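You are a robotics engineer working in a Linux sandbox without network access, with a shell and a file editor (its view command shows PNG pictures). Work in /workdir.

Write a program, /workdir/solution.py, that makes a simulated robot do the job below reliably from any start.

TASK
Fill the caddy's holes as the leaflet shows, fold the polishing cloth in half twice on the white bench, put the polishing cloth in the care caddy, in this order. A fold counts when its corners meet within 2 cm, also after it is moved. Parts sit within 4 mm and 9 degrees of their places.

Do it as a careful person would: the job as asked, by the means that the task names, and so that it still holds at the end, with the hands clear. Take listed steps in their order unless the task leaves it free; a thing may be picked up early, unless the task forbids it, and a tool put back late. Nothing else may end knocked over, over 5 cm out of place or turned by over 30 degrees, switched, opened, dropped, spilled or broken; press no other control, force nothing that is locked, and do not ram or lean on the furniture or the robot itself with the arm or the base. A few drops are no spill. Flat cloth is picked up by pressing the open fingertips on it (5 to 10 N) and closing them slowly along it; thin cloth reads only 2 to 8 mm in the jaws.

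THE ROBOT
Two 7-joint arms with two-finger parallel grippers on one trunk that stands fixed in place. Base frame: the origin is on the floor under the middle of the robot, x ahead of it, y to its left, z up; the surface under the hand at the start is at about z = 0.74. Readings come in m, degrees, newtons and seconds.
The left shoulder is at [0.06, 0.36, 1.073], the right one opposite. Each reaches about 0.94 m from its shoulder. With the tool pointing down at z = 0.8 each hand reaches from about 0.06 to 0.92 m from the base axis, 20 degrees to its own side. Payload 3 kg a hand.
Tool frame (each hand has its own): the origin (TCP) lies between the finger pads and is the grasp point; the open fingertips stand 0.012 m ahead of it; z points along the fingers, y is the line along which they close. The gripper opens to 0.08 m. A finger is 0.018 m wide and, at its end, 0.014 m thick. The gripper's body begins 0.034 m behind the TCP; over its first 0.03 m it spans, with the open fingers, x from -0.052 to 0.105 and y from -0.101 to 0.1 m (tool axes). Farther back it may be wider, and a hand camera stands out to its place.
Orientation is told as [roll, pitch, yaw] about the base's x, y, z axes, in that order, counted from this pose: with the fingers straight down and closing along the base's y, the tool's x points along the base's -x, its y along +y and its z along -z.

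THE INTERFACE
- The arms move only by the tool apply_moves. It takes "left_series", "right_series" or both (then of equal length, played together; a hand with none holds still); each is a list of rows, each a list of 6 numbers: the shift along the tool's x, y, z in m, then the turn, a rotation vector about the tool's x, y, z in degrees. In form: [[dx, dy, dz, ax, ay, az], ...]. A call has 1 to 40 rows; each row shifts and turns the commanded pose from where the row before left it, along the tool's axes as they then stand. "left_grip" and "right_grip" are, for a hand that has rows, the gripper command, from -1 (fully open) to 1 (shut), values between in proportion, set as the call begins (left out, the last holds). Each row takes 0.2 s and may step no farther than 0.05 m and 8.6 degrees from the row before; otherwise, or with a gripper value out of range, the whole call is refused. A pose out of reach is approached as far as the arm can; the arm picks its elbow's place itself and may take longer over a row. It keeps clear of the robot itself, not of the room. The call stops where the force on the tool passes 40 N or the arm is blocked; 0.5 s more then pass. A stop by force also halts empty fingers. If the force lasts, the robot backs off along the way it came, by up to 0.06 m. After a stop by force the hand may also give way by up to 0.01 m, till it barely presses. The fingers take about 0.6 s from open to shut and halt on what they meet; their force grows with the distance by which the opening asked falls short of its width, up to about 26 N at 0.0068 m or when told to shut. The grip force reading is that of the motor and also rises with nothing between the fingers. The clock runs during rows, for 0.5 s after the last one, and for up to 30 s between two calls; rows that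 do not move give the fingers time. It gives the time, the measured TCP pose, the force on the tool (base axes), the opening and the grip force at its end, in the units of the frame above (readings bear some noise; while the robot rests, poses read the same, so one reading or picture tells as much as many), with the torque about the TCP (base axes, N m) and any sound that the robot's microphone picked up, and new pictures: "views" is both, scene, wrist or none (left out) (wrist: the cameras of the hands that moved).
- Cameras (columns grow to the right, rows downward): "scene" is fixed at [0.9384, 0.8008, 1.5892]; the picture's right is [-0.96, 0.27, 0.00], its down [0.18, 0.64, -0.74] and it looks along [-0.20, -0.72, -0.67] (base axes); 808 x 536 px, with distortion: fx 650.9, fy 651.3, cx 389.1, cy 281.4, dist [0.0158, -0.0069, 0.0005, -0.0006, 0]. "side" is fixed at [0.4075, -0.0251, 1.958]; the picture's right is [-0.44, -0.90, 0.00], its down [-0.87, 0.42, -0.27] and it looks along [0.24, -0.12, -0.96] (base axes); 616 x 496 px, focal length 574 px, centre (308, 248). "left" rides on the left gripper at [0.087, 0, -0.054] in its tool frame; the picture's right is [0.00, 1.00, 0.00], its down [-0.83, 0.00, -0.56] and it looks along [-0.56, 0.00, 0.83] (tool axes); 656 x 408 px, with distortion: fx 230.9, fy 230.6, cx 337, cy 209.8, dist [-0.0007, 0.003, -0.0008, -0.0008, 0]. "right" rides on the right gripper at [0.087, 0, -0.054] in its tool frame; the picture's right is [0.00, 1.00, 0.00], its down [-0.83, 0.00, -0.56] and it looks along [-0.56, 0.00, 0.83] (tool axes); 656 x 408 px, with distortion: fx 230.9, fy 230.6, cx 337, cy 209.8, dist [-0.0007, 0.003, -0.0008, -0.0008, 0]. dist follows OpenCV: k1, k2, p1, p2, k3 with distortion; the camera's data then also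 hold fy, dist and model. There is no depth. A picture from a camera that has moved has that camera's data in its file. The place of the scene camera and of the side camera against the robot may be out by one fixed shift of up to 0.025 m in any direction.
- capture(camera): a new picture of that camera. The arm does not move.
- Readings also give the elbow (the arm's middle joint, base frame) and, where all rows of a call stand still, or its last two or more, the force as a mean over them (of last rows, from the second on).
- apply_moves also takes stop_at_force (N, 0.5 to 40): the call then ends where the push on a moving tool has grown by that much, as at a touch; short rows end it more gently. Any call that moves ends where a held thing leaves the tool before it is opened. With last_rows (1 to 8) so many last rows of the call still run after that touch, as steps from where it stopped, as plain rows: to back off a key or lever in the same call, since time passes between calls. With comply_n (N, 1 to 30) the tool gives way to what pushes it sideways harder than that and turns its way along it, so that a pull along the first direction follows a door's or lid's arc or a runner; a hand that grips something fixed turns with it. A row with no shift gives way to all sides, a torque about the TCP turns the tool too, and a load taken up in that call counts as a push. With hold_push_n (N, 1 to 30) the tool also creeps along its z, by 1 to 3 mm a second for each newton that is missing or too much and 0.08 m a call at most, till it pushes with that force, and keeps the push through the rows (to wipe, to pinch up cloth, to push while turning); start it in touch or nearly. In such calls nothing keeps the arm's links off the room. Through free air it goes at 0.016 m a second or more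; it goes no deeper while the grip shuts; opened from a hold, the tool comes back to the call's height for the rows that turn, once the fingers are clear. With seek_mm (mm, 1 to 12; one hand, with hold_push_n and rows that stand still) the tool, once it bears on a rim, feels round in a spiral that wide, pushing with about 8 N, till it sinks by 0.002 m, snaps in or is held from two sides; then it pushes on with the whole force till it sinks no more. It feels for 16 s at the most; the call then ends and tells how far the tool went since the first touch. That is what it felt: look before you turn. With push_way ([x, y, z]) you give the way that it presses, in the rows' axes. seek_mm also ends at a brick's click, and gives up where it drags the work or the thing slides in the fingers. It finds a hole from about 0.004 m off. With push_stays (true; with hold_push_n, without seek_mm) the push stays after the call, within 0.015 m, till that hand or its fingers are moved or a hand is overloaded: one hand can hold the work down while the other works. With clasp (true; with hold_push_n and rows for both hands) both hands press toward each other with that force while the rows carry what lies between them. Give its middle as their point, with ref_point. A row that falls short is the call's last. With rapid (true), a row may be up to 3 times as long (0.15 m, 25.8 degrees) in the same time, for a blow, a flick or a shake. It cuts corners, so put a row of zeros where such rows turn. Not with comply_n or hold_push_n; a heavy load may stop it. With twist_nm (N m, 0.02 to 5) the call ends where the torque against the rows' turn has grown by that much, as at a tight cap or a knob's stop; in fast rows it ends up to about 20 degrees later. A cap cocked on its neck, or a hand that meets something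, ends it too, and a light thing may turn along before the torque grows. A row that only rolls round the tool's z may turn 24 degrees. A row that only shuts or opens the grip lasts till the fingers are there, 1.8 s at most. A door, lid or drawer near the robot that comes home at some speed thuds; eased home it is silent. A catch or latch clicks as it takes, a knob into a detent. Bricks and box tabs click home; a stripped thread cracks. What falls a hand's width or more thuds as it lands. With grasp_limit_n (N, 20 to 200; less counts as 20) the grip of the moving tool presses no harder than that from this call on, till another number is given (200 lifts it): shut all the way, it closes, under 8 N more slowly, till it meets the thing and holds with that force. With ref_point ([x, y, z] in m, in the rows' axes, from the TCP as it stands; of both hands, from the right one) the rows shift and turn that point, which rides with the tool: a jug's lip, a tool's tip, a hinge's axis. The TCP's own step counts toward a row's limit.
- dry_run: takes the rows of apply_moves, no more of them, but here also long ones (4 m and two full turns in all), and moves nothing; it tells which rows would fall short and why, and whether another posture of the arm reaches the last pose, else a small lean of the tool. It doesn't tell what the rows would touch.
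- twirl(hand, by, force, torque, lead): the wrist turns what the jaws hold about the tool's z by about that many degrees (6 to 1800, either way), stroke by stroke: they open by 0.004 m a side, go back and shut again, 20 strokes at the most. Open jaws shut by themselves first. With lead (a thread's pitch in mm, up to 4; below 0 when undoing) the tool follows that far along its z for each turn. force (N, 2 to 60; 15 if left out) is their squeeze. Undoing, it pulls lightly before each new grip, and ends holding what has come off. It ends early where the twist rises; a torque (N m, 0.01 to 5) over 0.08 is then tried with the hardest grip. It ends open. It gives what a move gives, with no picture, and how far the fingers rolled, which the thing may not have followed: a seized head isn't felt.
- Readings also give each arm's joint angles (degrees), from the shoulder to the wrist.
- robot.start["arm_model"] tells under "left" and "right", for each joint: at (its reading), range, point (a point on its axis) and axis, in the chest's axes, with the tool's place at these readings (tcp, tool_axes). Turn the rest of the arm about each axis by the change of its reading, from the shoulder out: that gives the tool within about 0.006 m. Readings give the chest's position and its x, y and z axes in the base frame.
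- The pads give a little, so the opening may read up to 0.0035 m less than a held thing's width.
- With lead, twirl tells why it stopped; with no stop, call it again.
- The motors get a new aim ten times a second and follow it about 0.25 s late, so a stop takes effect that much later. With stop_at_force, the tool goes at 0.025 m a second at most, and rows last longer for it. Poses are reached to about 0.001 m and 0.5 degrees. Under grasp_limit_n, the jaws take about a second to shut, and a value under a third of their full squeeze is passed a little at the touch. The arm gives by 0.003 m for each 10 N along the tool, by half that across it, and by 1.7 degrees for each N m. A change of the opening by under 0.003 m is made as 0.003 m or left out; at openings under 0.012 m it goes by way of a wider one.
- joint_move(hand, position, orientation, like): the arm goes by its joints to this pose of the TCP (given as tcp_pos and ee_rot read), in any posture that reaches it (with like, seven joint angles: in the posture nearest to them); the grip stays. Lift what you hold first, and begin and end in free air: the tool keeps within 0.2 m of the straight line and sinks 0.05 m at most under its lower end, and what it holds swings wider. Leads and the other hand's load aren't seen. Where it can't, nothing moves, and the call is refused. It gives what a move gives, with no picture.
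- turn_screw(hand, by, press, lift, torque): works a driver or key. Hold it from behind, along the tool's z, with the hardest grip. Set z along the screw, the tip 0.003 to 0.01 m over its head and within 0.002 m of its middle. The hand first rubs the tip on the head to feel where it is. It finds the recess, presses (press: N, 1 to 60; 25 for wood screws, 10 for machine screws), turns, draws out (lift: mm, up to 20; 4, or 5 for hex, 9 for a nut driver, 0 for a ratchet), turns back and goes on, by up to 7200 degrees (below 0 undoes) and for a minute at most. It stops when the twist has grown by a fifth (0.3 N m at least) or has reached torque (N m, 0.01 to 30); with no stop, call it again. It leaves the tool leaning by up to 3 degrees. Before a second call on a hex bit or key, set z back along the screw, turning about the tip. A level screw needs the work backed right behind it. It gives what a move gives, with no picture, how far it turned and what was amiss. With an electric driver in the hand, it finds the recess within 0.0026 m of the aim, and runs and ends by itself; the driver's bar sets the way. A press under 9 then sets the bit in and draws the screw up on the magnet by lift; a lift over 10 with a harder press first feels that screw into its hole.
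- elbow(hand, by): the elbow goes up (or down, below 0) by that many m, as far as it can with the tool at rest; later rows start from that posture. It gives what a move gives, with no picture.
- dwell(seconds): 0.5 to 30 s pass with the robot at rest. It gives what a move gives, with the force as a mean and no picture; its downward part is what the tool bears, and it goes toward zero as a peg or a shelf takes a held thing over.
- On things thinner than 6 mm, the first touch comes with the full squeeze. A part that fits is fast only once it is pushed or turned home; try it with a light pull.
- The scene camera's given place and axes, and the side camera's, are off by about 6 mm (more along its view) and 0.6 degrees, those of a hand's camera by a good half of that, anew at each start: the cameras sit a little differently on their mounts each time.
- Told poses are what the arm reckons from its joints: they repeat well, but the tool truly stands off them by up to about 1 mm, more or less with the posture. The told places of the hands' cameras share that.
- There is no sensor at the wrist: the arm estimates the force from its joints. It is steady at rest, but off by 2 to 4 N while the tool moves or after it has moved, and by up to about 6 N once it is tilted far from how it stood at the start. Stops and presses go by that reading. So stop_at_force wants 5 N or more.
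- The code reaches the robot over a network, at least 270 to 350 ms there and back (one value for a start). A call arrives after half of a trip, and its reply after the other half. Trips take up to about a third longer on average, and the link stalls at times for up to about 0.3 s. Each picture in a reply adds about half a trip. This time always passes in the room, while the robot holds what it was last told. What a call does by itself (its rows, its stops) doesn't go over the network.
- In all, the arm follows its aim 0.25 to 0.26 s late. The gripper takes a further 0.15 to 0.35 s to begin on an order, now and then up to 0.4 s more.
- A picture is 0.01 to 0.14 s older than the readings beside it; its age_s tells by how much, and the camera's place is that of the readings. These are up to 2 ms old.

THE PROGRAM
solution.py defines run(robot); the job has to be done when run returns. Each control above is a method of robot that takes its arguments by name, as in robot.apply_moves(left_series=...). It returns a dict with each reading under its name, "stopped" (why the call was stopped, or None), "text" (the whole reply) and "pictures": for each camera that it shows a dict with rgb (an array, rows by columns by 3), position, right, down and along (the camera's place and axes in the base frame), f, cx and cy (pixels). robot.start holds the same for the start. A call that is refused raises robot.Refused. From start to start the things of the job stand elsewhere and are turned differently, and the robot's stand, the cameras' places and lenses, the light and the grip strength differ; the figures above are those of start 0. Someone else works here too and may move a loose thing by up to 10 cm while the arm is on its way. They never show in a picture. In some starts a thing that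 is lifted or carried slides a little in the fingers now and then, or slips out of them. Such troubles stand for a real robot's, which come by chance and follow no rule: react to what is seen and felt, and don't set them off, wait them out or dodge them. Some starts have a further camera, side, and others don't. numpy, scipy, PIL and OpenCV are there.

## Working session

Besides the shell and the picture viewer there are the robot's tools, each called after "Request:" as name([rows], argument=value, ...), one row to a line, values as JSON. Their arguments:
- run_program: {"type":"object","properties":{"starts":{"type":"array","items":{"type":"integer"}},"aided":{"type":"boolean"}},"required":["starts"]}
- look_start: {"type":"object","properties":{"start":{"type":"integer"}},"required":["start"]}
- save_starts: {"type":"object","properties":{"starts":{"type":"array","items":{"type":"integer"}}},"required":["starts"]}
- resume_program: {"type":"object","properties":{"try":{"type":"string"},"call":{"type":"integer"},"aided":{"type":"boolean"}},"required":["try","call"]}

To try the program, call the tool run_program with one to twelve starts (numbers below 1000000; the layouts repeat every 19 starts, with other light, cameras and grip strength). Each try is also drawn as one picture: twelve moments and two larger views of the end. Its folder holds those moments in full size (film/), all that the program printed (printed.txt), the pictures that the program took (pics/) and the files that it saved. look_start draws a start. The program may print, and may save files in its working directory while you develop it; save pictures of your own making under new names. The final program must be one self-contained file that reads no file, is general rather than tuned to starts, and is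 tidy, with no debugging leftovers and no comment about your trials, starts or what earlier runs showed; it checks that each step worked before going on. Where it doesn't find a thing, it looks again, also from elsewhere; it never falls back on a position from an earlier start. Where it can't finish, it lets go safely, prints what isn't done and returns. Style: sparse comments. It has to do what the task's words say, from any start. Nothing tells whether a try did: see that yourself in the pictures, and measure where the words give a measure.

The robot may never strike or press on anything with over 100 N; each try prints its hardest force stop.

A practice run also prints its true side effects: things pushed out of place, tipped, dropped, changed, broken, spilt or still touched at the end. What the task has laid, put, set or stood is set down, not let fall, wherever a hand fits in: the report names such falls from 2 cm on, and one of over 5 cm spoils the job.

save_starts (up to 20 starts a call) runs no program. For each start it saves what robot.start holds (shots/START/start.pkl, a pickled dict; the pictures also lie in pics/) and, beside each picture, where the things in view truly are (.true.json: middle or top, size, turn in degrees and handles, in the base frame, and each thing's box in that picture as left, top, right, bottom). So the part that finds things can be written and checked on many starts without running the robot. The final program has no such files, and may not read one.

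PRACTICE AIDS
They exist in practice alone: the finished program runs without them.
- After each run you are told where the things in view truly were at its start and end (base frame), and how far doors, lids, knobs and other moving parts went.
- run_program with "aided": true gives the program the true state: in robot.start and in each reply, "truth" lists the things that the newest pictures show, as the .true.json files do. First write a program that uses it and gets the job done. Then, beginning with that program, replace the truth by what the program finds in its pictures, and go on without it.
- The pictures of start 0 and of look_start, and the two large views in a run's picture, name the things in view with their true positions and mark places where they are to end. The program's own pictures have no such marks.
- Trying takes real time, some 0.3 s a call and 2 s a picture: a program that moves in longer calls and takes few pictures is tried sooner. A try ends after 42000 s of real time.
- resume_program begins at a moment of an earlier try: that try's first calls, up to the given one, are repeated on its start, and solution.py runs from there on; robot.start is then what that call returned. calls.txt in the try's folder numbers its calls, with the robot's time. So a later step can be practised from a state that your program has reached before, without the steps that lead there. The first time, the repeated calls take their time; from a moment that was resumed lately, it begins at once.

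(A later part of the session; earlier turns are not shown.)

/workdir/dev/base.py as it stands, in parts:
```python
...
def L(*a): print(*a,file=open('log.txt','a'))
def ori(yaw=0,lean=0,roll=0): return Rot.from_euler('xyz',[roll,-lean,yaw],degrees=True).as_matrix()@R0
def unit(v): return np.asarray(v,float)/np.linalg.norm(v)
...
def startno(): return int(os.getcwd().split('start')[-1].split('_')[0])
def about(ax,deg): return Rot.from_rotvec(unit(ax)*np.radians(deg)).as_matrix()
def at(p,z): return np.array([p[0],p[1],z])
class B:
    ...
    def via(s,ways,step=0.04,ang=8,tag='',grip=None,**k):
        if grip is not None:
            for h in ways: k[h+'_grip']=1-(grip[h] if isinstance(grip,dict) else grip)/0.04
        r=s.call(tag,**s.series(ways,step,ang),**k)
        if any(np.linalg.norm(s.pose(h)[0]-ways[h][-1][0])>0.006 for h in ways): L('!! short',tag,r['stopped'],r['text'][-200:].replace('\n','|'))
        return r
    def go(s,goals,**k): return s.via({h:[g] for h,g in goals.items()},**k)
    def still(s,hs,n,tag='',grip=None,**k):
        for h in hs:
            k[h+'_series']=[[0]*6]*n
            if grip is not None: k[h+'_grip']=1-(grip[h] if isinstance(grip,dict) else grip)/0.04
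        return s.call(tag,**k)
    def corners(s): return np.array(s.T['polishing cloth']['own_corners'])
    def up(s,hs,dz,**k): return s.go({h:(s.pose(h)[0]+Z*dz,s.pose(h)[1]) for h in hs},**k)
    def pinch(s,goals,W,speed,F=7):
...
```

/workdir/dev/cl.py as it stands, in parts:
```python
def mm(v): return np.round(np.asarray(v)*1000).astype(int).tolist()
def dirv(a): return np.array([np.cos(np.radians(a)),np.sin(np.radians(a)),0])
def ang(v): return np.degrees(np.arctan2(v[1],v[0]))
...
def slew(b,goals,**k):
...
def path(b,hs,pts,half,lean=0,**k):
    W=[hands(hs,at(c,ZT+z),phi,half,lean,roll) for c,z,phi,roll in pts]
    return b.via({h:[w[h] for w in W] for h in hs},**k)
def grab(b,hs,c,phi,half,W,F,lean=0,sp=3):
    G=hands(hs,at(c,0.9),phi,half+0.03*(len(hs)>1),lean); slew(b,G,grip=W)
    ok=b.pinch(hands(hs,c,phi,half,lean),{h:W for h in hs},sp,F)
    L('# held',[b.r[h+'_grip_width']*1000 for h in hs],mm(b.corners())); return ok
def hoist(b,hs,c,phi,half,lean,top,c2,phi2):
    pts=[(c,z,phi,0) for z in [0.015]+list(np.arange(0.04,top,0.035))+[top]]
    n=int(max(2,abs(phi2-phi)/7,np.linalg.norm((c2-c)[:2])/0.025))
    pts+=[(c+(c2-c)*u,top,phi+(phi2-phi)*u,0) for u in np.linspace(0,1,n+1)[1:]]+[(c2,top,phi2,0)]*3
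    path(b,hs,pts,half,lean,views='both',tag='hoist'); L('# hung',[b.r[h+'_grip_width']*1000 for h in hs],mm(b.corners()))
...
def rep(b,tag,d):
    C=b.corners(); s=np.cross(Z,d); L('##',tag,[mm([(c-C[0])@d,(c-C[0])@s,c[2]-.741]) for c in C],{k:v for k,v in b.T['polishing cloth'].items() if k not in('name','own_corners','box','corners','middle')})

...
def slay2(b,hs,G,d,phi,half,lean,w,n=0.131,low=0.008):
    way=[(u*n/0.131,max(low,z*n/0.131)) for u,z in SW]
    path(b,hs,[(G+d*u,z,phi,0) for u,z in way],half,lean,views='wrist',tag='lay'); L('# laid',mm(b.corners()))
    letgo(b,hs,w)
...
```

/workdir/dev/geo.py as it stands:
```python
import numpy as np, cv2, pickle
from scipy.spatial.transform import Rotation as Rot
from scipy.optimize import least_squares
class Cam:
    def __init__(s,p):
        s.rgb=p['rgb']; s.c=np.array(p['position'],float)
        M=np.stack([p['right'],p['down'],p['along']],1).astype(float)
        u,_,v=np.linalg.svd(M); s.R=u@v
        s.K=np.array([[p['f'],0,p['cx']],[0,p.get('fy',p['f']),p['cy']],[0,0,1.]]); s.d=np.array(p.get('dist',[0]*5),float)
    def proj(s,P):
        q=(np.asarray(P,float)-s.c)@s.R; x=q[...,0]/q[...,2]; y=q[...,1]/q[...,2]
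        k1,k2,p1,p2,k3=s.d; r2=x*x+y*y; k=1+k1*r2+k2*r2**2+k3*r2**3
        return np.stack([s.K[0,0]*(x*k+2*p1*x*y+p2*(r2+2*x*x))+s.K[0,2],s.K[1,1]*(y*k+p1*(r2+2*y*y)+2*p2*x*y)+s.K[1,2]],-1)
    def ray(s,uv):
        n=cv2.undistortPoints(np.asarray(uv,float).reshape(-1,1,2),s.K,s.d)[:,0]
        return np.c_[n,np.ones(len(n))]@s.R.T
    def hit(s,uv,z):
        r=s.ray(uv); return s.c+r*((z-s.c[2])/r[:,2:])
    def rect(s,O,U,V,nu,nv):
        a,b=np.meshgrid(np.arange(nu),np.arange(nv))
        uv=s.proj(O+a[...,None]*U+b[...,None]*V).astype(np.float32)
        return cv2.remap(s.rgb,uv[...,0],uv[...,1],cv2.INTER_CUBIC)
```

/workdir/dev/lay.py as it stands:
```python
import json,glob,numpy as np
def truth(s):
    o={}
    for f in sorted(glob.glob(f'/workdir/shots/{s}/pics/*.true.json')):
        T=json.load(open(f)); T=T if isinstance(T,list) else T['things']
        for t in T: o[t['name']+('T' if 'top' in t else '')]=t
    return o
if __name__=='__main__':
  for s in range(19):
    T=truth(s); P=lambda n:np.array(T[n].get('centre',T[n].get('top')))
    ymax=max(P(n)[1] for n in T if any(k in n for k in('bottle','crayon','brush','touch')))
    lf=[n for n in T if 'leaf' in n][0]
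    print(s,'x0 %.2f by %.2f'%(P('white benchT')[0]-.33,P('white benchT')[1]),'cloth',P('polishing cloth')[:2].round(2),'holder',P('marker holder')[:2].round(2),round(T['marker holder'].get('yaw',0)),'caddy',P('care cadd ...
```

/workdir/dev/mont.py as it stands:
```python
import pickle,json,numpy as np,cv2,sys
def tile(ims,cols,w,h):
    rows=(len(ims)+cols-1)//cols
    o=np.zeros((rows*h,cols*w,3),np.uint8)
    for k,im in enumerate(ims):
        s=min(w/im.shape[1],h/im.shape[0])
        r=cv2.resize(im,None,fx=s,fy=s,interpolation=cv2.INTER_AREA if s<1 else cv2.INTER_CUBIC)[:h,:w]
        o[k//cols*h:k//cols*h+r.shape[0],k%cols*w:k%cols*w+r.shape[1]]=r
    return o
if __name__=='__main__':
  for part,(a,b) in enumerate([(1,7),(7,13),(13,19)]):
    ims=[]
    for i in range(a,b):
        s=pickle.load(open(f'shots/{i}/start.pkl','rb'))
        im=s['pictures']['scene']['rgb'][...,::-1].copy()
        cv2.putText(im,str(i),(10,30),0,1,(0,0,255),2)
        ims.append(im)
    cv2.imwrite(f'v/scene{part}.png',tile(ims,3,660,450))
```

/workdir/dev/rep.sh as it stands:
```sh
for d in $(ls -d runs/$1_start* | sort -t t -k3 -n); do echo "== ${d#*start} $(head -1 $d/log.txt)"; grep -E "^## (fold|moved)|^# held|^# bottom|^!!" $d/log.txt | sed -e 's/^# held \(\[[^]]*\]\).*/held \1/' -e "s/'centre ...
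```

```bash
cd /workdir; bash dev/rep.sh 013 150; python3 - <<'E'
import cv2,glob,sys
sys.path.insert(0,'dev')
from mont import tile
ims=[]
for s in (1,20,77,6):
    fs=sorted(glob.glob(f'runs/013_start{s}/pics/*_left.png'))
    print([f[-12:-9] for f in fs])
    for f in fs[5:8]:
        im=cv2.imread(f)[60:408,130:550]; im=cv2.resize(im,None,fx=1.1,fy=1.1,interpolation=cv2.INTER_CUBIC); cv2.putText(im,f'{s} '+f[-12:-9],(5,18),0,.6,(0,255,255),2); ims.append(im)
cv2.imwrite('v/a.png',tile(ims,3,462,383))
E
```

```text
== 1 {'io': -6, 'l': 8, 'W': 0.04, 'ic': 13, 'T': 0.045}
held [2.0, 2.0]
## fold1 [[0, 0, 0], [-4, -301, 0], [25, -317, 0], [4, -17, 0]] {'top_z': 0.767, 'lies_open': 0.53}
held [2.0, 1.6]
## fold2 [[0, 0, 0], [7, -5, 0], [62, 164, 0], [-60, 124, 0]] {'top_z': 0.775, 'lies_open': 0.34}
== 6 {'io': -6, 'l': 8, 'W': 0.04, 'ic': 13, 'T': 0.045}
held [1.9, 2.0]
## fold1 [[0, 0, 0], [2, -303, 1], [7, -308, 0], [8, -7, 0]] {'top_z': 0.755, 'lies_open': 0.53}
held [2.0, 0.0]
== 20 {'io': -6, 'l': 8, 'W': 0.06, 'ic': 13, 'T': 0.06}
held [2.2, 1.9]
## fold1 [[0, 0, 0], [-5, -303, 0], [5, -310, 0], [6, -8, 0]] {'top_z': 0.755, 'lies_open': 0.53}
held [2.6, 9.6]
## fold2 [[0, 0, 0], [4, 22, 0], [-16, 49, 0], [2, 12, 0]] {'top_z': 0.768, 'lies_open': 0.28}
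== 25 {'io': -6, 'l': 8, 'W': 0.06, 'ic': 13, 'T': 0.06}
held [2.2, 6.5]
## fold1 [[0, 0, 0], [3, -303, 1], [5, -310, 0], [9, -7, 0]] {'top_z': 0.755, 'lies_open': 0.53}
held [3.0, 2.4]
## fold2 [[0, 0, 0], [-6, 24, 0], [-21, 39, 0], [1, 13, 0]] {'top_z': 0.762, 'lies_open': 0.3}
held [4.3]
## moved [[0, 0, 0], [-5, 16, 0], [-25, 33, 0], [0, 14, 0]] {'top_z': 0.77, 'lies_open': 0.28}
== 39 {'io': -6, 'l': 15, 'W': 0.04, 'ic': 13, 'T': 0.045}
held [1.8, 8.4]
## fold1 [[0, 0, 0], [0, -303, 0], [25, -317, 0], [14, -14, 0]] {'top_z': 0.759, 'lies_open': 0.53}
held [1.8, 2.1]
## fold2 [[0, 0, 1], [9, -4, 0], [44, 92, 0], [-39, 125, 0]] {'top_z': 0.771, 'lies_open': 0.31}
== 44 {'io': -6, 'l': 15, 'W': 0.04, 'ic': 13, 'T': 0.045}
held [1.9, 1.9]
## fold1 [[0, 0, 0], [0, -303, 1], [4, -308, 0], [8, -7, 0]] {'top_z': 0.754, 'lies_open': 0.53}
held [2.9, 0.0]
== 58 {'io': -2, 'l': 4, 'W': 0.04, 'ic': 13, 'T': 0.06}
held [2.0, 1.9]
## fold1 [[0, 0, 0], [-5, -303, 0], [5, -308, 0], [7, -8, 0]] {'top_z': 0.756, 'lies_open': 0.53}
held [1.8, 1.8]
## fold2 [[0, 0, 0], [-90, 90, 0], [63, 157, 0], [-229, 94, 2]] {'top_z': 0.78, 'lies_open': 0.43}
== 63 {'io': -2, 'l': 4, 'W': 0.04, 'ic': 13, 'T': 0.06}
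held [2.1, 2.1]
## fold1 [[0, 0, 0], [21, -303, 0], [50, -315, 0], [4, -16, 0]] {'top_z': 0.766, 'lies_open': 0.54}
held [1.8, 0.0]
== 77 {'io': -10, 'l': 12, 'W': 0.05, 'ic': 13, 'T': 0.035}
held [2.2, 7.5]
## fold1 [[0, 0, 0], [2, -303, 1], [3, -310, 0], [9, -7, 0]] {'top_z': 0.756, 'lies_open': 0.53}
held [2.9, 8.3]
## fold2 [[0, 0, 0], [35, 0, 0], [25, 0, 0], [16, 4, 0]] {'top_z': 0.771, 'lies_open': 0.26}
held [7.5]
## moved [[0, 0, 0], [38, 31, 0], [78, 96, 0], [7, 109, 0]] {'top_z': 0.793, 'lies_open': 0.27}
== 82 {'io': -10, 'l': 12, 'W': 0.05, 'ic': 13, 'T': 0.035}
held [2.0, 2.0]
## fold1 [[0, 0, 0], [0, -303, 0], [28, -314, 0], [13, -13, 0]] {'top_z': 0.767, 'lies_open': 0.52}
held [2.2, 3.4]
## fold2 [[0, 0, 0], [25, -12, 0], [10, 70, 0], [-28, 66, 0]] {'top_z': 0.768, 'lies_open': 0.3}
== 96 {'io': -6, 'l': 8, 'W': 0.04, 'ic': 22, 'T': 0.078}
held [2.3, 1.8]
## fold1 [[0, 0, 0], [-5, -303, 0], [7, -311, 0], [6, -10, 0]] {'top_z': 0.755, 'lies_open': 0.54}
held [2.3, 0.0]
== 101 {'io': -6, 'l': 8, 'W': 0.04, 'ic': 22, 'T': 0.078}
held [1.9, 1.9]
## fold1 [[0, 0, 0], [-2, -302, 0], [23, -317, 0], [4, -14, 0]] {'top_z': 0.762, 'lies_open': 0.54}
held [1.9, 1.9]
## fold2 [[0, 0, 0], [25, 8, 0], [40, 194, 0], [-48, 210, 0]] {'top_z': 0.782, 'lies_open': 0.33}
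['000', '009', '010', '011', '014', '015', '024', '025', '026', '029', '030']
['000', '009', '010', '011', '014', '015', '024', '025', '026', '029', '030']
['000', '009', '011', '012', '015', '016', '025', '026', '027', '030', '031']
['000', '009', '010', '011', '014', '015', '024']
```

View /workdir/v/a.png

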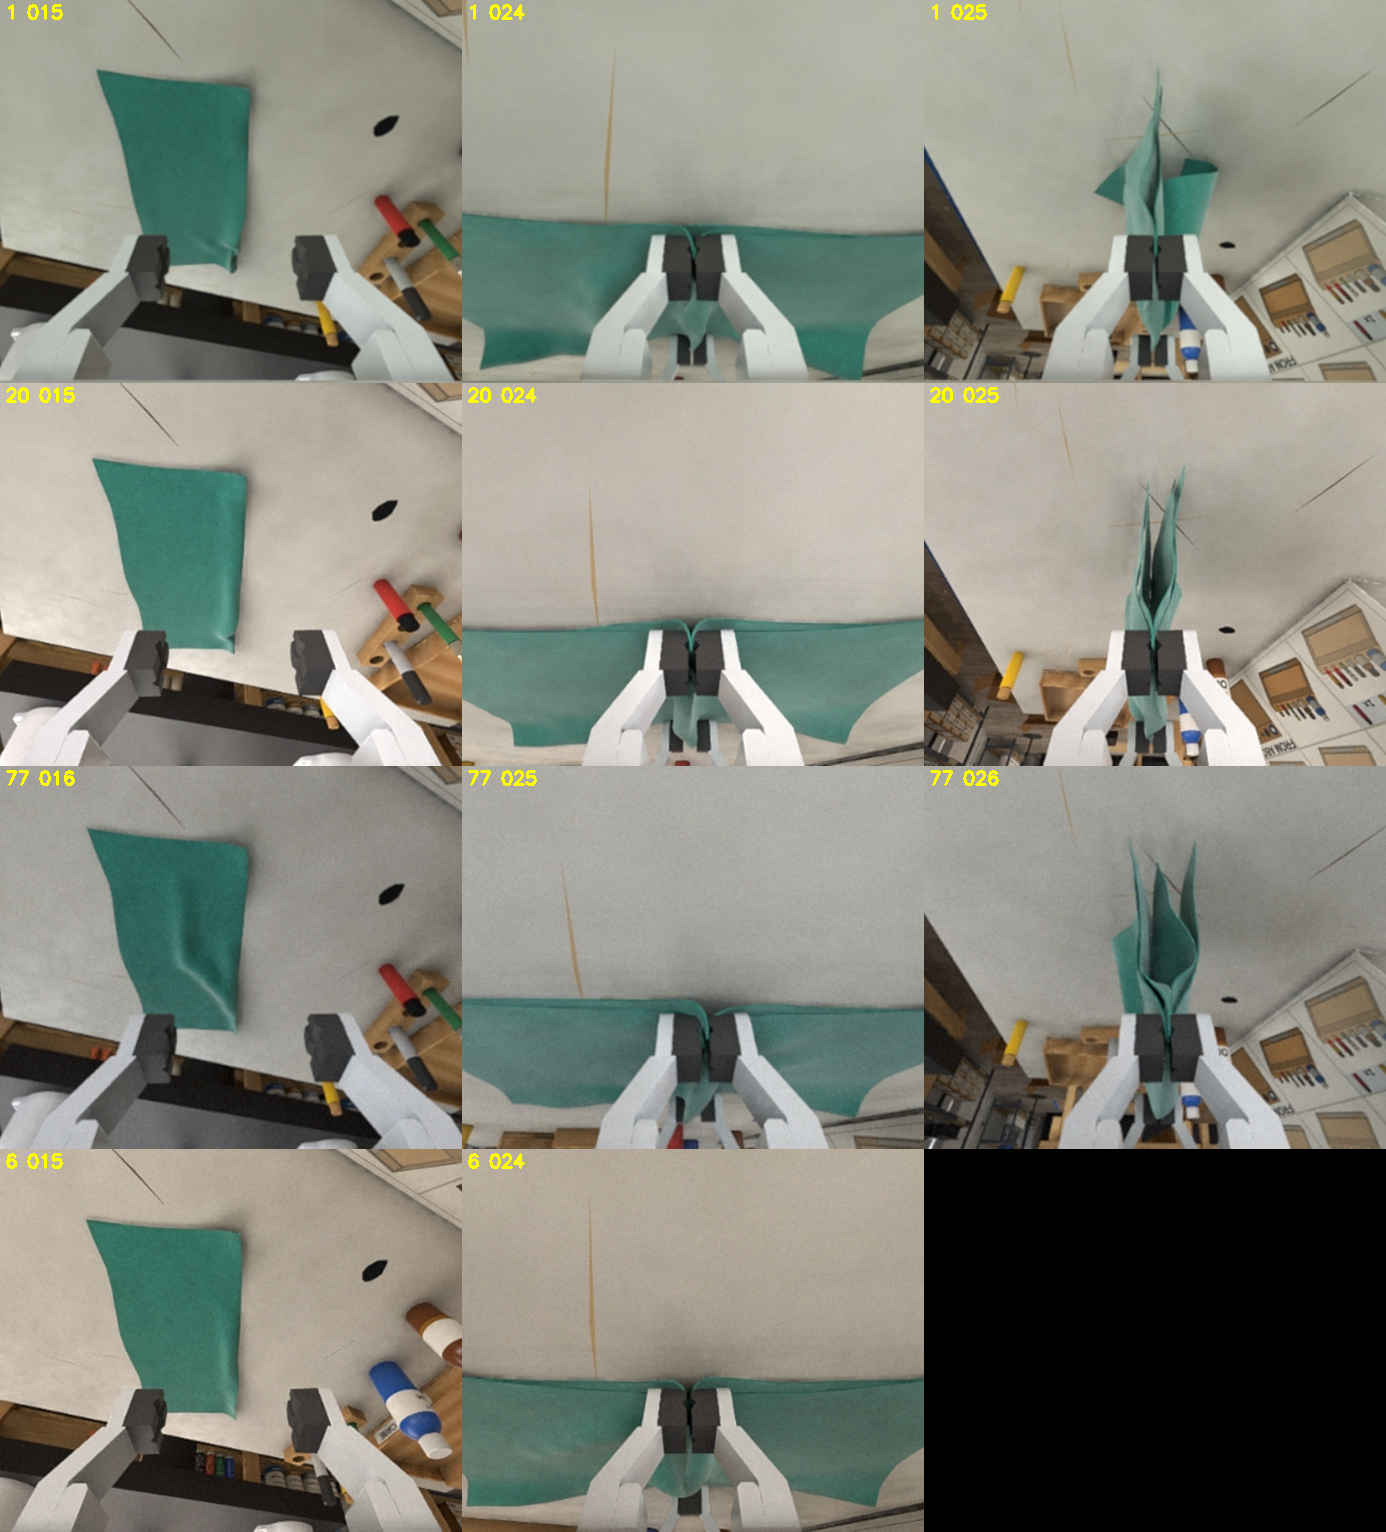

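```bash
cd /workdir
for r in 009 010; do bash dev/rep.sh $r 130 | grep -v "fold1\|^held \[[12]\.., [12]\..\]$" ; done | head -90; tail -32 runs/010_start1/solution.py
```

```text
== 1 {'f1': 'Z', 'f2': 'Z', 'n': 2, 'W': 0.04, 'on': 0, 'F': 7}
# bottom at [3, 14]
held [0.0, 0.0]
== 13 {'f1': 'Z', 'f2': 'Z', 'n': 2, 'W': 0.04, 'on': 0, 'F': 7}
# bottom at [-3, 18]
held [0.0, 0.0]
== 20 {'f1': 'Z', 'f2': 'Z', 'n': 2, 'W': 0.05, 'on': -0.01, 'F': 10}
held [2.2, 5.4]
# bottom at [-14, -11]
== 32 {'f1': 'Z', 'f2': 'Z', 'n': 2, 'W': 0.05, 'on': -0.01, 'F': 10}
held [2.0, 5.2]
# bottom at [-6, 5]
held [0.0, 0.0]
== 39 {'f1': 'S', 'f2': 'S', 'n': 2, 'W': 0.04, 'F': 8, 'roll': 0}
held [0.0, 0.0]
== 51 {'f1': 'S', 'f2': 'S', 'n': 2, 'W': 0.04, 'F': 8, 'roll': 0}
held [0.0, 0.0]
== 58 {'f1': 'S', 'f2': 'S', 'n': 1, 'W': 0.05, 'F': 8, 'roll': 30}
held [1.8]
## fold2 [[0, 0, 0], [-4, 46, 0], [82, 35, 0], [4, 182, 1]] {'top_z': 0.804, 'lies_open': 0.24}
== 70 {'f1': 'S', 'f2': 'S', 'n': 1, 'W': 0.05, 'F': 8, 'roll': 30}
held [0.0]
== 77 {'f1': 'S', 'f2': 'Z', 'n': 1, 'W': 0.045, 'on': -0.005, 'F': 8, 'roll': 0}
held [3.9]
# bottom at [13, -19]
## fold2 [[0, 0, 0], [-15, -3, 1], [-7, 3, 1], [33, 32, 0]] {'top_z': 0.78, 'lies_open': 0.25}
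== 89 {'f1': 'S', 'f2': 'Z', 'n': 1, 'W': 0.045, 'on': -0.005, 'F': 8, 'roll': 0}
held [3.4]
# bottom at [143, 93]
## fold2 [[0, 0, 0], [21, 47, 20], [34, 56, 29], [43, -22, 1]] {'top_z': 0.787, 'lies_open': 0.26}
== 96 {'f1': 'S', 'f2': 'Z', 'n': 2, 'W': 0.045, 'on': -0.005, 'F': 8, 'roll': 30}
held [7.6, 3.7]
# bottom at [40, 29]
## fold2 [[0, 0, 0], [3, 14, 6], [2, 19, 5], [12, 14, -1]] {'top_z': 0.762, 'lies_open': 0.26}
== 108 {'f1': 'S', 'f2': 'Z', 'n': 2, 'W': 0.045, 'on': -0.005, 'F': 8, 'roll': 30}
held [0.0, 0.0]
== 1 {'f2': 'S', 'W': 0.04, 'F': 7, 'ins': 0.02}
## fold2 [[0, 0, 0], [-102, 35, 0], [-68, -108, 0], [-50, -108, 0]] {'top_z': 0.768, 'lies_open': 0.33}
held [3.5]
!! short clock: 78.2|left_tcp_pos: [0.4998, 0.5493, 1.0013]|left_ee_rot: [-0.1, 0.2, -45.0]|left_contact_force: [-0.2, -0.5, -0.2]
!! short clock: 79.6|left_tcp_pos: [0.5, 0.5491, 1.0013]|left_ee_rot: [-0.1, 0.2, -45.0]|left_contact_force: [-0.2, -0.3, -0.2]|le
!! short clock: 83.2|left_tcp_pos: [0.5, 0.5491, 1.0013]|left_ee_rot: [-0.1, 0.2, -45.0]|left_contact_force: [0.7, -0.8, -0.3]|lef
!! short clock: 84.6|left_tcp_pos: [0.5, 0.5491, 1.0013]|left_ee_rot: [-0.1, 0.2, -45.0]|left_contact_force: [0.8, -0.6, -1.2]|lef
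## moved [[0, 0, 15], [-81, 17, 0], [-34, -79, 0], [-36, 15, 7]] {'top_z': 0.781, 'lies_open': 0.26}
== 6 {'f2': 'S', 'W': 0.04, 'F': 7, 'ins': 0.02}
held [4.7, 2.1]
## fold2 [[0, 0, 0], [-93, 20, 0], [-57, -114, 1], [-49, -112, 0]] {'top_z': 0.774, 'lies_open': 0.33}
held [8.3]
## moved [[0, 0, 0], [-54, 24, 0], [-41, -21, 0], [-19, 29, -1]] {'top_z': 0.779, 'lies_open': 0.27}
== 20 {'f2': 'S', 'W': 0.06, 'F': 7, 'ins': 0.02}
held [6.4, 10.9]
!! short clock: 64.9|left_tcp_pos: [0.5478, 0.2145, 0.8404]|left_ee_rot: [-0.3, -4.9, -85.0]|left_contact_force: [-1.3, -1.2, -2.2
## fold2 [[0, 0, 0], [1, -20, 2], [9, -67, 0], [14, -33, 1]] {'top_z': 0.776, 'lies_open': 0.3}
held [3.2]
!! short clock: 89.4|left_tcp_pos: [0.5001, 0.5496, 0.9998]|left_ee_rot: [0.1, -0.2, -45.4]|left_contact_force: [-3.2, -1.3, -0.9]
!! short clock: 90.7|left_tcp_pos: [0.5001, 0.5496, 0.9998]|left_ee_rot: [0.1, -0.2, -45.4]|left_contact_force: [-3.4, -1.2, -0.8]
!! short clock: 94.4|left_tcp_pos: [0.5001, 0.5496, 0.9998]|left_ee_rot: [0.1, -0.2, -45.4]|left_contact_force: [-3.3, -1.2, -0.9]
!! short clock: 95.6|left_tcp_pos: [0.5, 0.5496, 0.9999]|left_ee_rot: [0.1, -0.2, -45.4]|left_contact_force: [-3.8, -1.5, -1.5]|le
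## moved [[0, 0, 0], [-7, 111, 3], [40, 109, 8], [59, -4, 1]] {'top_z': 0.784, 'lies_open': 0.25}
== 25 {'f2': 'S', 'W': 0.06, 'F': 7, 'ins': 0.02}
held [2.7, 10.0]
## fold2 [[0, 0, 0], [-22, 1, 0], [22, -73, 0], [16, -38, 0]] {'top_z': 0.767, 'lies_open': 0.33}
held [3.5]
## moved [[0, 0, 0], [44, 43, 1], [22, 24, 2], [3, -6, 0]] {'top_z': 0.772, 'lies_open': 0.27}
== 39 {'f2': 'S', 'W': 0.05, 'F': 12, 'ins': 0.012}
## fold2 [[0, 0, 0], [26, -6, 1], [23, -18, 0], [22, -10, 0]] {'top_z': 0.765, 'lies_open': 0.28}
held [2.4]
!! short clock: 83.3|left_tcp_pos: [0.5023, 0.5495, 0.9999]|left_ee_rot: [-0.2, 0.1, -45.2]|left_contact_force: [-2.3, 1.0, -0.4]|
## moved [[0, 0, 0], [-89, -50, 0], [-90, -61, 0], [23, 7, 0]] {'top_z': 0.767, 'lies_open': 0.35}
== 44 {'f2': 'S', 'W': 0.05, 'F': 12, 'ins': 0.012}
held [4.3, 2.6]
!! short clock: 54.8|left_tcp_pos: [0.4441, 0.102, 0.9083]|left_ee_rot: [-0.3, -4.6, -84.6]|left_contact_force: [-0.3, -1.4, -0.5]
## fold2 [[0, 0, 0], [17, -9, 0], [10, -13, 0], [34, -23, 0]] {'top_z': 0.766, 'lies_open': 0.29}
held [2.9]
## moved [[0, 0, 0], [9, -4, 1], [-8, 1, 3], [30, -24, 0]] {'top_z': 0.768, 'lies_open': 0.27}
== 58 {'f2': 'S', 'W': 0.078, 'F': 6, 'ins': 0.015}
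held [3.6, 3.8]
## fold2 [[0, 0, 0], [5, -3, 0], [3, -15, 0], [20, -5, 0]] {'top_z': 0.765, 'lies_open': 0.28}
held [2.9]
## moved [[0, 0, 0], [-108, -24, 0], [-121, -63, 0], [18, 4, 0]] {'top_z': 0.78, 'lies_open': 0.33}
== 63 {'f2': 'S', 'W': 0.078, 'F': 6, 'ins': 0.015}
held [8.6, 2.6]
## fold2 [[0, 0, 0], [5, -31, 0], [1, -40, 0], [26, -30, 0]] {'top_z': 0.778, 'lies_open': 0.28}
held [3.1]
## moved [[0, 0, 0], [-3, -19, 0], [-17, -25, 0], [20, -29, 2]] {'top_z': 0.765, 'lies_open': 0.29}
== 77 {'f2': 'Z', 'W': 0.04, 'on': 0, 'F': 7, 'ins': 0.02}
held [8.1, 1.8]
# bottom at [-21, 6]
## fold2 [[0, 0, 0], [125, -78, 5], [11, -140, 0], [28, -124, 0]] {'top_z': 0.774, 'lies_open': 0.36}
held [4.4]
    path(b,hs,[(G+d*u,z,phi,0) for u,z in way],half,lean,views='wrist',tag='lay'); L('# laid',mm(b.corners()))
    letgo(b,hs,w)
def run(robot):
    b=B(robot); C=b.corners(); V=VAR[startno()//19%6]; L(V)
    x0=b.T['white benchT']['top'][0]-0.33; yr=C[:,1].min()+0.01
    phi=ang(C[0]+C[3]-C[1]-C[2]); d=dirv(phi-90); p1=22; d1=dirv(p1+90); cs=np.array([x0+0.185,yr+0.123,0]); G=cs-d1*0.072
    c=C.mean(0)+d*0.0035
    if not grab(b,H,c,phi,0.131,0.04,7): return
    hoist(b,H,c,phi,0.131,0,0.16,G-d1*0.02,p1); slay2(b,H,G,d1,p1,0.131,0,0.05)
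    rep(b,'fold1',d1)
    C=b.corners(); r=(C[1]+C[2])/2; l=(C[0]+C[3])/2; e=unit(at(l-r,0)); dd=np.cross(Z,e)
    p2=ang(dd); half=0.075-V['ins']; lean=5
    G=np.array([x0+0.04,yr+0.09,0]); d2=dirv(5); p3=95
    if V['f2']=='Z':
        c=r+dd*0.075+e*(V['W']/2+V['on'])
        if not grab(b,H,c,p2,half,V['W'],V['F'],lean): return
        hoist(b,H,c,p2,half,lean,0.285,G-d2*0.01,p3); rep(b,'hung',d2)
        zlay(b,H,G,p3,half,lean,V['W']+V['on'],(0,3))
    else:
        c=(r+l)/2+dd*0.075-e*0.004
        if not grab(b,H,c,p2,half,V['W'],V['F'],lean): return
        hoist(b,H,c,p2,half,lean,0.16,G-d2*0.02,p3); rep(b,'hung',d2)
        dz=(V['W']-0.04)/2; slay2(b,H,G,d2,p3,half,lean,0.05,[(u*(1-dz/0.135),max(0.008,z*(1-dz/0.135))) for u,z in SW])
    rep(b,'fold2',d2)
    b.go({'left':(np.array([0.5,0.55,1.0]),ori(-45))})
    K=b.corners().mean(0); s2=np.cross(Z,d2)
    if startno()%19==1: o=-unit(d2+s2); c=K-o*0.032; W=0.05; n=0.17
    else: o=-d2; c=K+s2*0.05-o*0.018; W=0.045; n=0.115
    ph=ang(o)-90; ph+=360*(ph<-90)
    if not grab(b,['right'],c,ph,0,W,7): return
    hoist(b,['right'],c,ph,0,0,n+0.04,c-o*(n+0.03),ph); rep(b,'hung',d2)
    slay2(b,['right'],c-o*(n+0.01),o,ph,0,0,0.08,[(u*n/0.131,max(0.007,z*n/0.131)) for u,z in SW]); rep(b,'moved',d2)
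```

```bash
cd /workdir; python3 - <<'E'
import sys,pickle,numpy as np,cv2
sys.path.insert(0,'dev')
from geo import Cam
from mont import tile
ims=[]
for s in (12,16,1):
  S=pickle.load(open(f'shots/{s}/start.pkl','rb'))
  for k in ('scene',):
    cam=Cam(S['pictures'][k])
    im=cam.rect(np.array([1.1,0.6,0.74]),np.array([0,-.0025,0]),np.array([-.0025,0,0]),500,480)[...,::-1].copy()
    for x in np.arange(0,1.1,.1):
        v=int((1.1-x)/.0025); cv2.line(im,(0,v),(500,v),(0,255,255),1); cv2.putText(im,'%.1f'%x,(2,v-2),0,.4,(0,0,255),1)
    ims.append(im)
cv2.imwrite('v/a.png',tile(ims,3,500,480))
E
```

```text
(no output)
```

View /workdir/v/a.png

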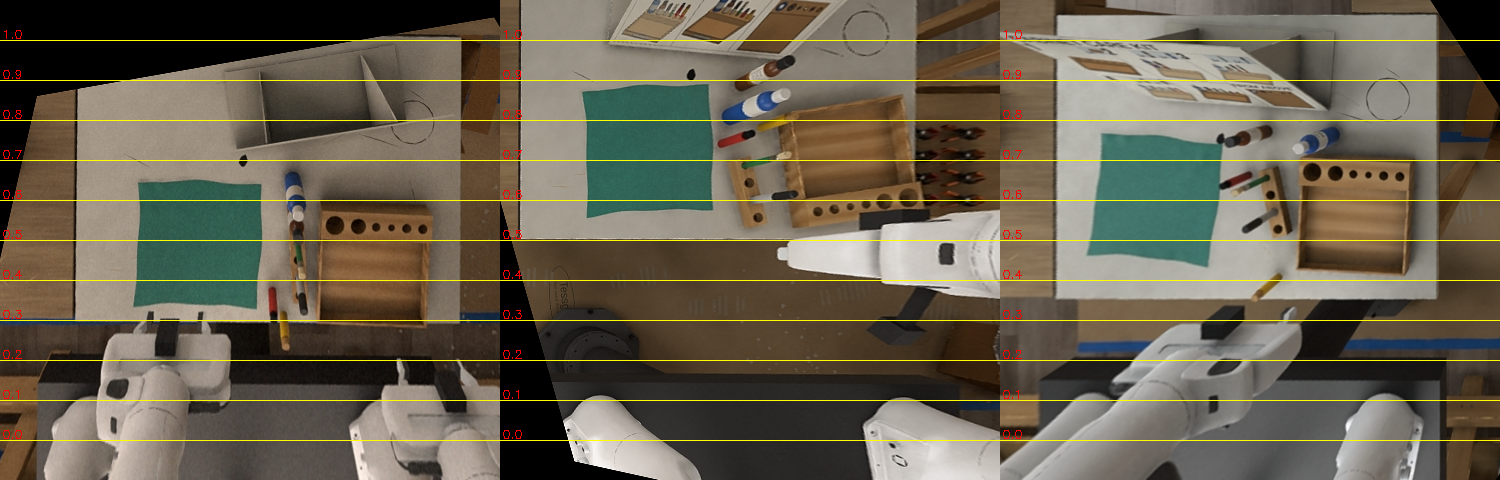

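```bash
cd /workdir; cat > dev/edge.py <<'E'
import sys,pickle,numpy as np,cv2
sys.path.insert(0,'dev')
from geo import Cam
from lay import truth
for s in (1,6,9,12,16,18,3,17):
    S=pickle.load(open(f'shots/{s}/start.pkl','rb')); T=truth(s); C=np.array(T['polishing cloth']['own_corners']); c=C.mean(0)
    for k in ('scene','left'):
        cam=Cam(S['pictures'][k])
        im=cam.rect(c-np.array([.35,.25,0]),np.array([.0005,0,0]),np.array([0,.0005,0]),1200,1000).astype(float)
        g=(im[...,1]-im[...,0])/(im.sum(2)+1); th=np.median(g[450:550,650:750])*0.5
        m=(cv2.GaussianBlur(g,(0,0),1.5)>th).astype(np.uint8)
        ct=max(cv2.findContours(m,cv2.RETR_EXTERNAL,cv2.CHAIN_APPROX_NONE)[0],key=cv2.contourArea)[:,0]*0.0005+c[:2]-[.35,.25]
        K=np.array([ct[np.argmax(ct@(q-c)[:2])] for q in C]); x0=T['white benchT']['top'][0]
        o=[]
        for i in (0,1):
            v=int((K[i,1]-c[1]+.25)/.0005); u=int((K[i,0]-c[0]+.35)/.0005)
            p=cv2.GaussianBlur(im[v-20:v+20,:u-20,2].mean(0)[None],(0,0),2)[0]; j=np.argmax(np.diff(p))
            o.append((j+.5)*.0005+c[0]-.35-K[i,0]+C[i,0]-x0)
        print(s,k,np.round(o,4),x0,np.round((K-C[:,:2])[:2].ravel(),3))
E
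python3 dev/edge.py
```

```text
1 scene [-0.3547 -0.3537] 0.71 [-0.001  0.002 -0.002  0.008]
1 left [-0.5072 -0.5357] 0.71 [ 0.052 -0.009  0.08  -0.005]
6 scene [-0.3518 -0.3522] 0.76 [-0.021 -0.004 -0.023 -0.007]
6 left [-0.4808 -0.2942] 0.76 [ 0.    -0.005  0.001 -0.002]
9 scene [-0.3578 -0.3592] 0.76 [ 0.    -0.019  0.001 -0.019]
9 left [-0.5423 -0.5013] 0.76 [0.056 0.005 0.015 0.008]
12 scene [-0.3528 -0.3518] 0.66 [-0.009  0.002 -0.012  0.001]
12 left [-0.6133 -0.6168] 0.66 [ 0.101 -0.009  0.104 -0.003]
16 scene [-0.3542 -0.3568] 0.86 [-0.003 -0.013 -0.001 -0.022]
16 left [-0.3587 -0.3598] 0.86 [-0.    -0.004  0.    -0.   ]
18 scene [-0.3608 -0.3628] 0.86 [0.004 0.003 0.003 0.002]
18 left [-0.3543 -0.3548] 0.86 [-0.003 -0.003 -0.002  0.002]
3 scene [-0.3613 -0.3568] 0.76 [0.018 0.078 0.015 0.069]
3 left [-0.5212 -0.5438] 0.76 [ 0.035 -0.009  0.058 -0.006]
17 scene [-0.3562 -0.3578] 0.71 [ 0.026 -0.011  0.027 -0.011]
17 left [-0.4928 -0.4898] 0.71 [0.005 0.001 0.002 0.005]
```

```bash
cd /workdir
cat > dev/e12.py <<'E'
def hands(hs,c,phi,half,lean=0,roll=0):
    s=dirv(phi); o={}
    for h in hs:
        out=s if h=='left' else -s; ln=lean[h] if isinstance(lean,dict) else lean
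        o[h]=(c+out*half,about(s,roll)@about(np.cross(Z,out),ln)@ori(phi-180 if h=='left' else phi))
    return o
def fold1(b,v,yc,bias=0.0035,W=0.04,p1=0):
    C=b.corners(); xe=b.T['white benchT']['top'][0]-0.36
    d=unit(at(C[3]+C[2]-C[0]-C[1],0)); phi=ang(d)+90; d1=dirv(p1+90); cs=np.array([xe-v+0.151,yc,0]); G=cs-d1*0.072
    c=C.mean(0)+d*bias
    if not grab(b,H,c,phi,0.131,W,7): return
    hoist(b,H,c,phi,0.131,0,0.16,G-d1*0.02,p1); slay2(b,H,G,d1,p1,0.131,0,0.05,0.151-W/2)
    rep(b,'fold1',d1); return xe
def tips(hs,x,z,y,half,rho,W=0,lean=4):
    r=np.radians(rho); n=np.array([np.cos(r),0,np.sin(r)]); zt=np.array([np.sin(r),0,-np.cos(r)])
    return hands(hs,np.array([x,y,0.7415+z])+n*W/2-0.012*zt,90,half,lean,-rho)
def seq(b,P,**k): return b.via({h:[p[h] for p in P] for h in P[0]},**k)
def edge(b,hs,xe,y,half,rho,W,deep=0.017,lean=4):
    T=lambda u,z,w=W,hf=half:tips(hs,xe+u,z,y,hf,rho,w,lean)
    slew(b,T(-0.06,0.12,hf=half+0.02*(len(hs)>1)),grip=W,views='wrist')
    seq(b,[T(-0.06,0.04),T(-0.06,-deep)],step=0.025,views='wrist',tag='low')
    seq(b,[T(-0.016,-deep),T(-0.006,-deep+0.007),T(-0.006,0.001)],step=0.006,views='wrist',tag='scoop')
    k=int(np.ceil((W-0.026)/0.015))
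    for w in np.linspace(W,0.026,k+1)[1:]: seq(b,[T(-0.005,0.001,w)],step=0.004,grip=w,tag='part')
    b.still(hs,1,grip=0.013,views='wrist'); b.still(hs,3,grip=0,views='wrist',tag='shut')
    L('# held',[round(b.r[h+'_grip_width']*1000,1) for h in hs],mm(b.corners()))
    return min(b.r[h+'_grip_width'] for h in hs)>0.0006
VAR={0:dict(v=.013,rho=30,W=.055,sw=0,T=.06),1:dict(v=.013,rho=30,W=.055,sw=1,T=.06),2:dict(v=.018,rho=30,W=.055,sw=0,T=.05),3:dict(v=.013,rho=40,W=.05,sw=1,T=.078),4:dict(v=.018,rho=40,W=.05,sw=0,T=.07),5:dict(v=.009,rho=25,W=.065,sw=1,T=.06)}
def run(robot):
    b=B(robot); k=startno()//19%6; V=VAR[k]; L(V)
    xe=fold1(b,V['v'],0.165 if startno()%19==1 else 0.06)
    C=b.corners(); L('## fold1 over',mm(xe-C[1:3,0])); half=0.056; y=C[1:3,1].max()+0.011+half
    if not edge(b,H,xe,y,half,V['rho'],V['W']): return
    ins=xe-C[1:3,0].mean()+0.006; y2=y+C[[0,3],1].mean()-C[1:3,1].mean()
    seq(b,[tips(H,xe+u,z,y,half,r) for u,z,r in [(0.008,0.03,V['rho']),(0.004,0.07,V['rho']*.6),(0,0.11,V['rho']*.3),(0,0.145,0),(0.03,0.145,0),(0.06,0.14,0)]],step=0.025,views='both',tag='lift')
    C=b.corners(); L('## fold2 up',mm(C-[xe,y,.741])); E=C[[0,3],0].mean()-ins; y2=C[[0,3],1].mean()+0.011+half
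    way=[(-0.09,0.125),(-0.065,0.105),(-0.042,0.08),(-0.024,0.055),(-0.011,0.03),(-0.003,0.014),(0,0.007)]
    seq(b,[tips(H,E+u,z,y2,half,0) for u,z in way],step=0.02,views='wrist',tag='arc'); L('# laid',mm(b.corners()))
    b.still(H,3,grip=0.05 if not V['sw'] else 0.03,views='wrist')
    if V['sw']: seq(b,[tips(H,E+0.05,0.008,y2,half,0)],step=0.01)
    b.up(H,0.08,step=0.02,views='wrist'); b.up(H,0.1,views='both')
    d=dirv(180); rep(b,'fold2',-d)
    C=b.corners()
    if max(np.linalg.norm(a-c) for a in C for c in C)>0.045: return
    b.go({'left':(np.array([0.5,0.55,1.0]),ori(-45))})
    s=dirv(90); K=at(C.mean(0),0)+d*0.144+s*0.075; T=V['T']; p3=90
    c=K+d*(0.008-T/2)
    slew(b,{'right':(at(c,0.88),ori(p3))},grip=T,views='wrist')
    b.pinch({'right':(c,ori(p3))},{'right':T},3,6); L('# held',[b.r['right_grip_width']*1000])
    n=0.146-(T-0.008)/2-0.01
    hoist(b,['right'],c,p3,0,0,n+0.05,c-d*(n+.04),p3); rep(b,'hung',-d)
    slay2(b,['right'],c-d*(n+0.03),d,p3,0,0,0.06,n); rep(b,'moved',-d)
E
cat dev/base.py dev/cl.py dev/e12.py > solution.py; python3 -c "import solution"
```

```text
(no output)
```

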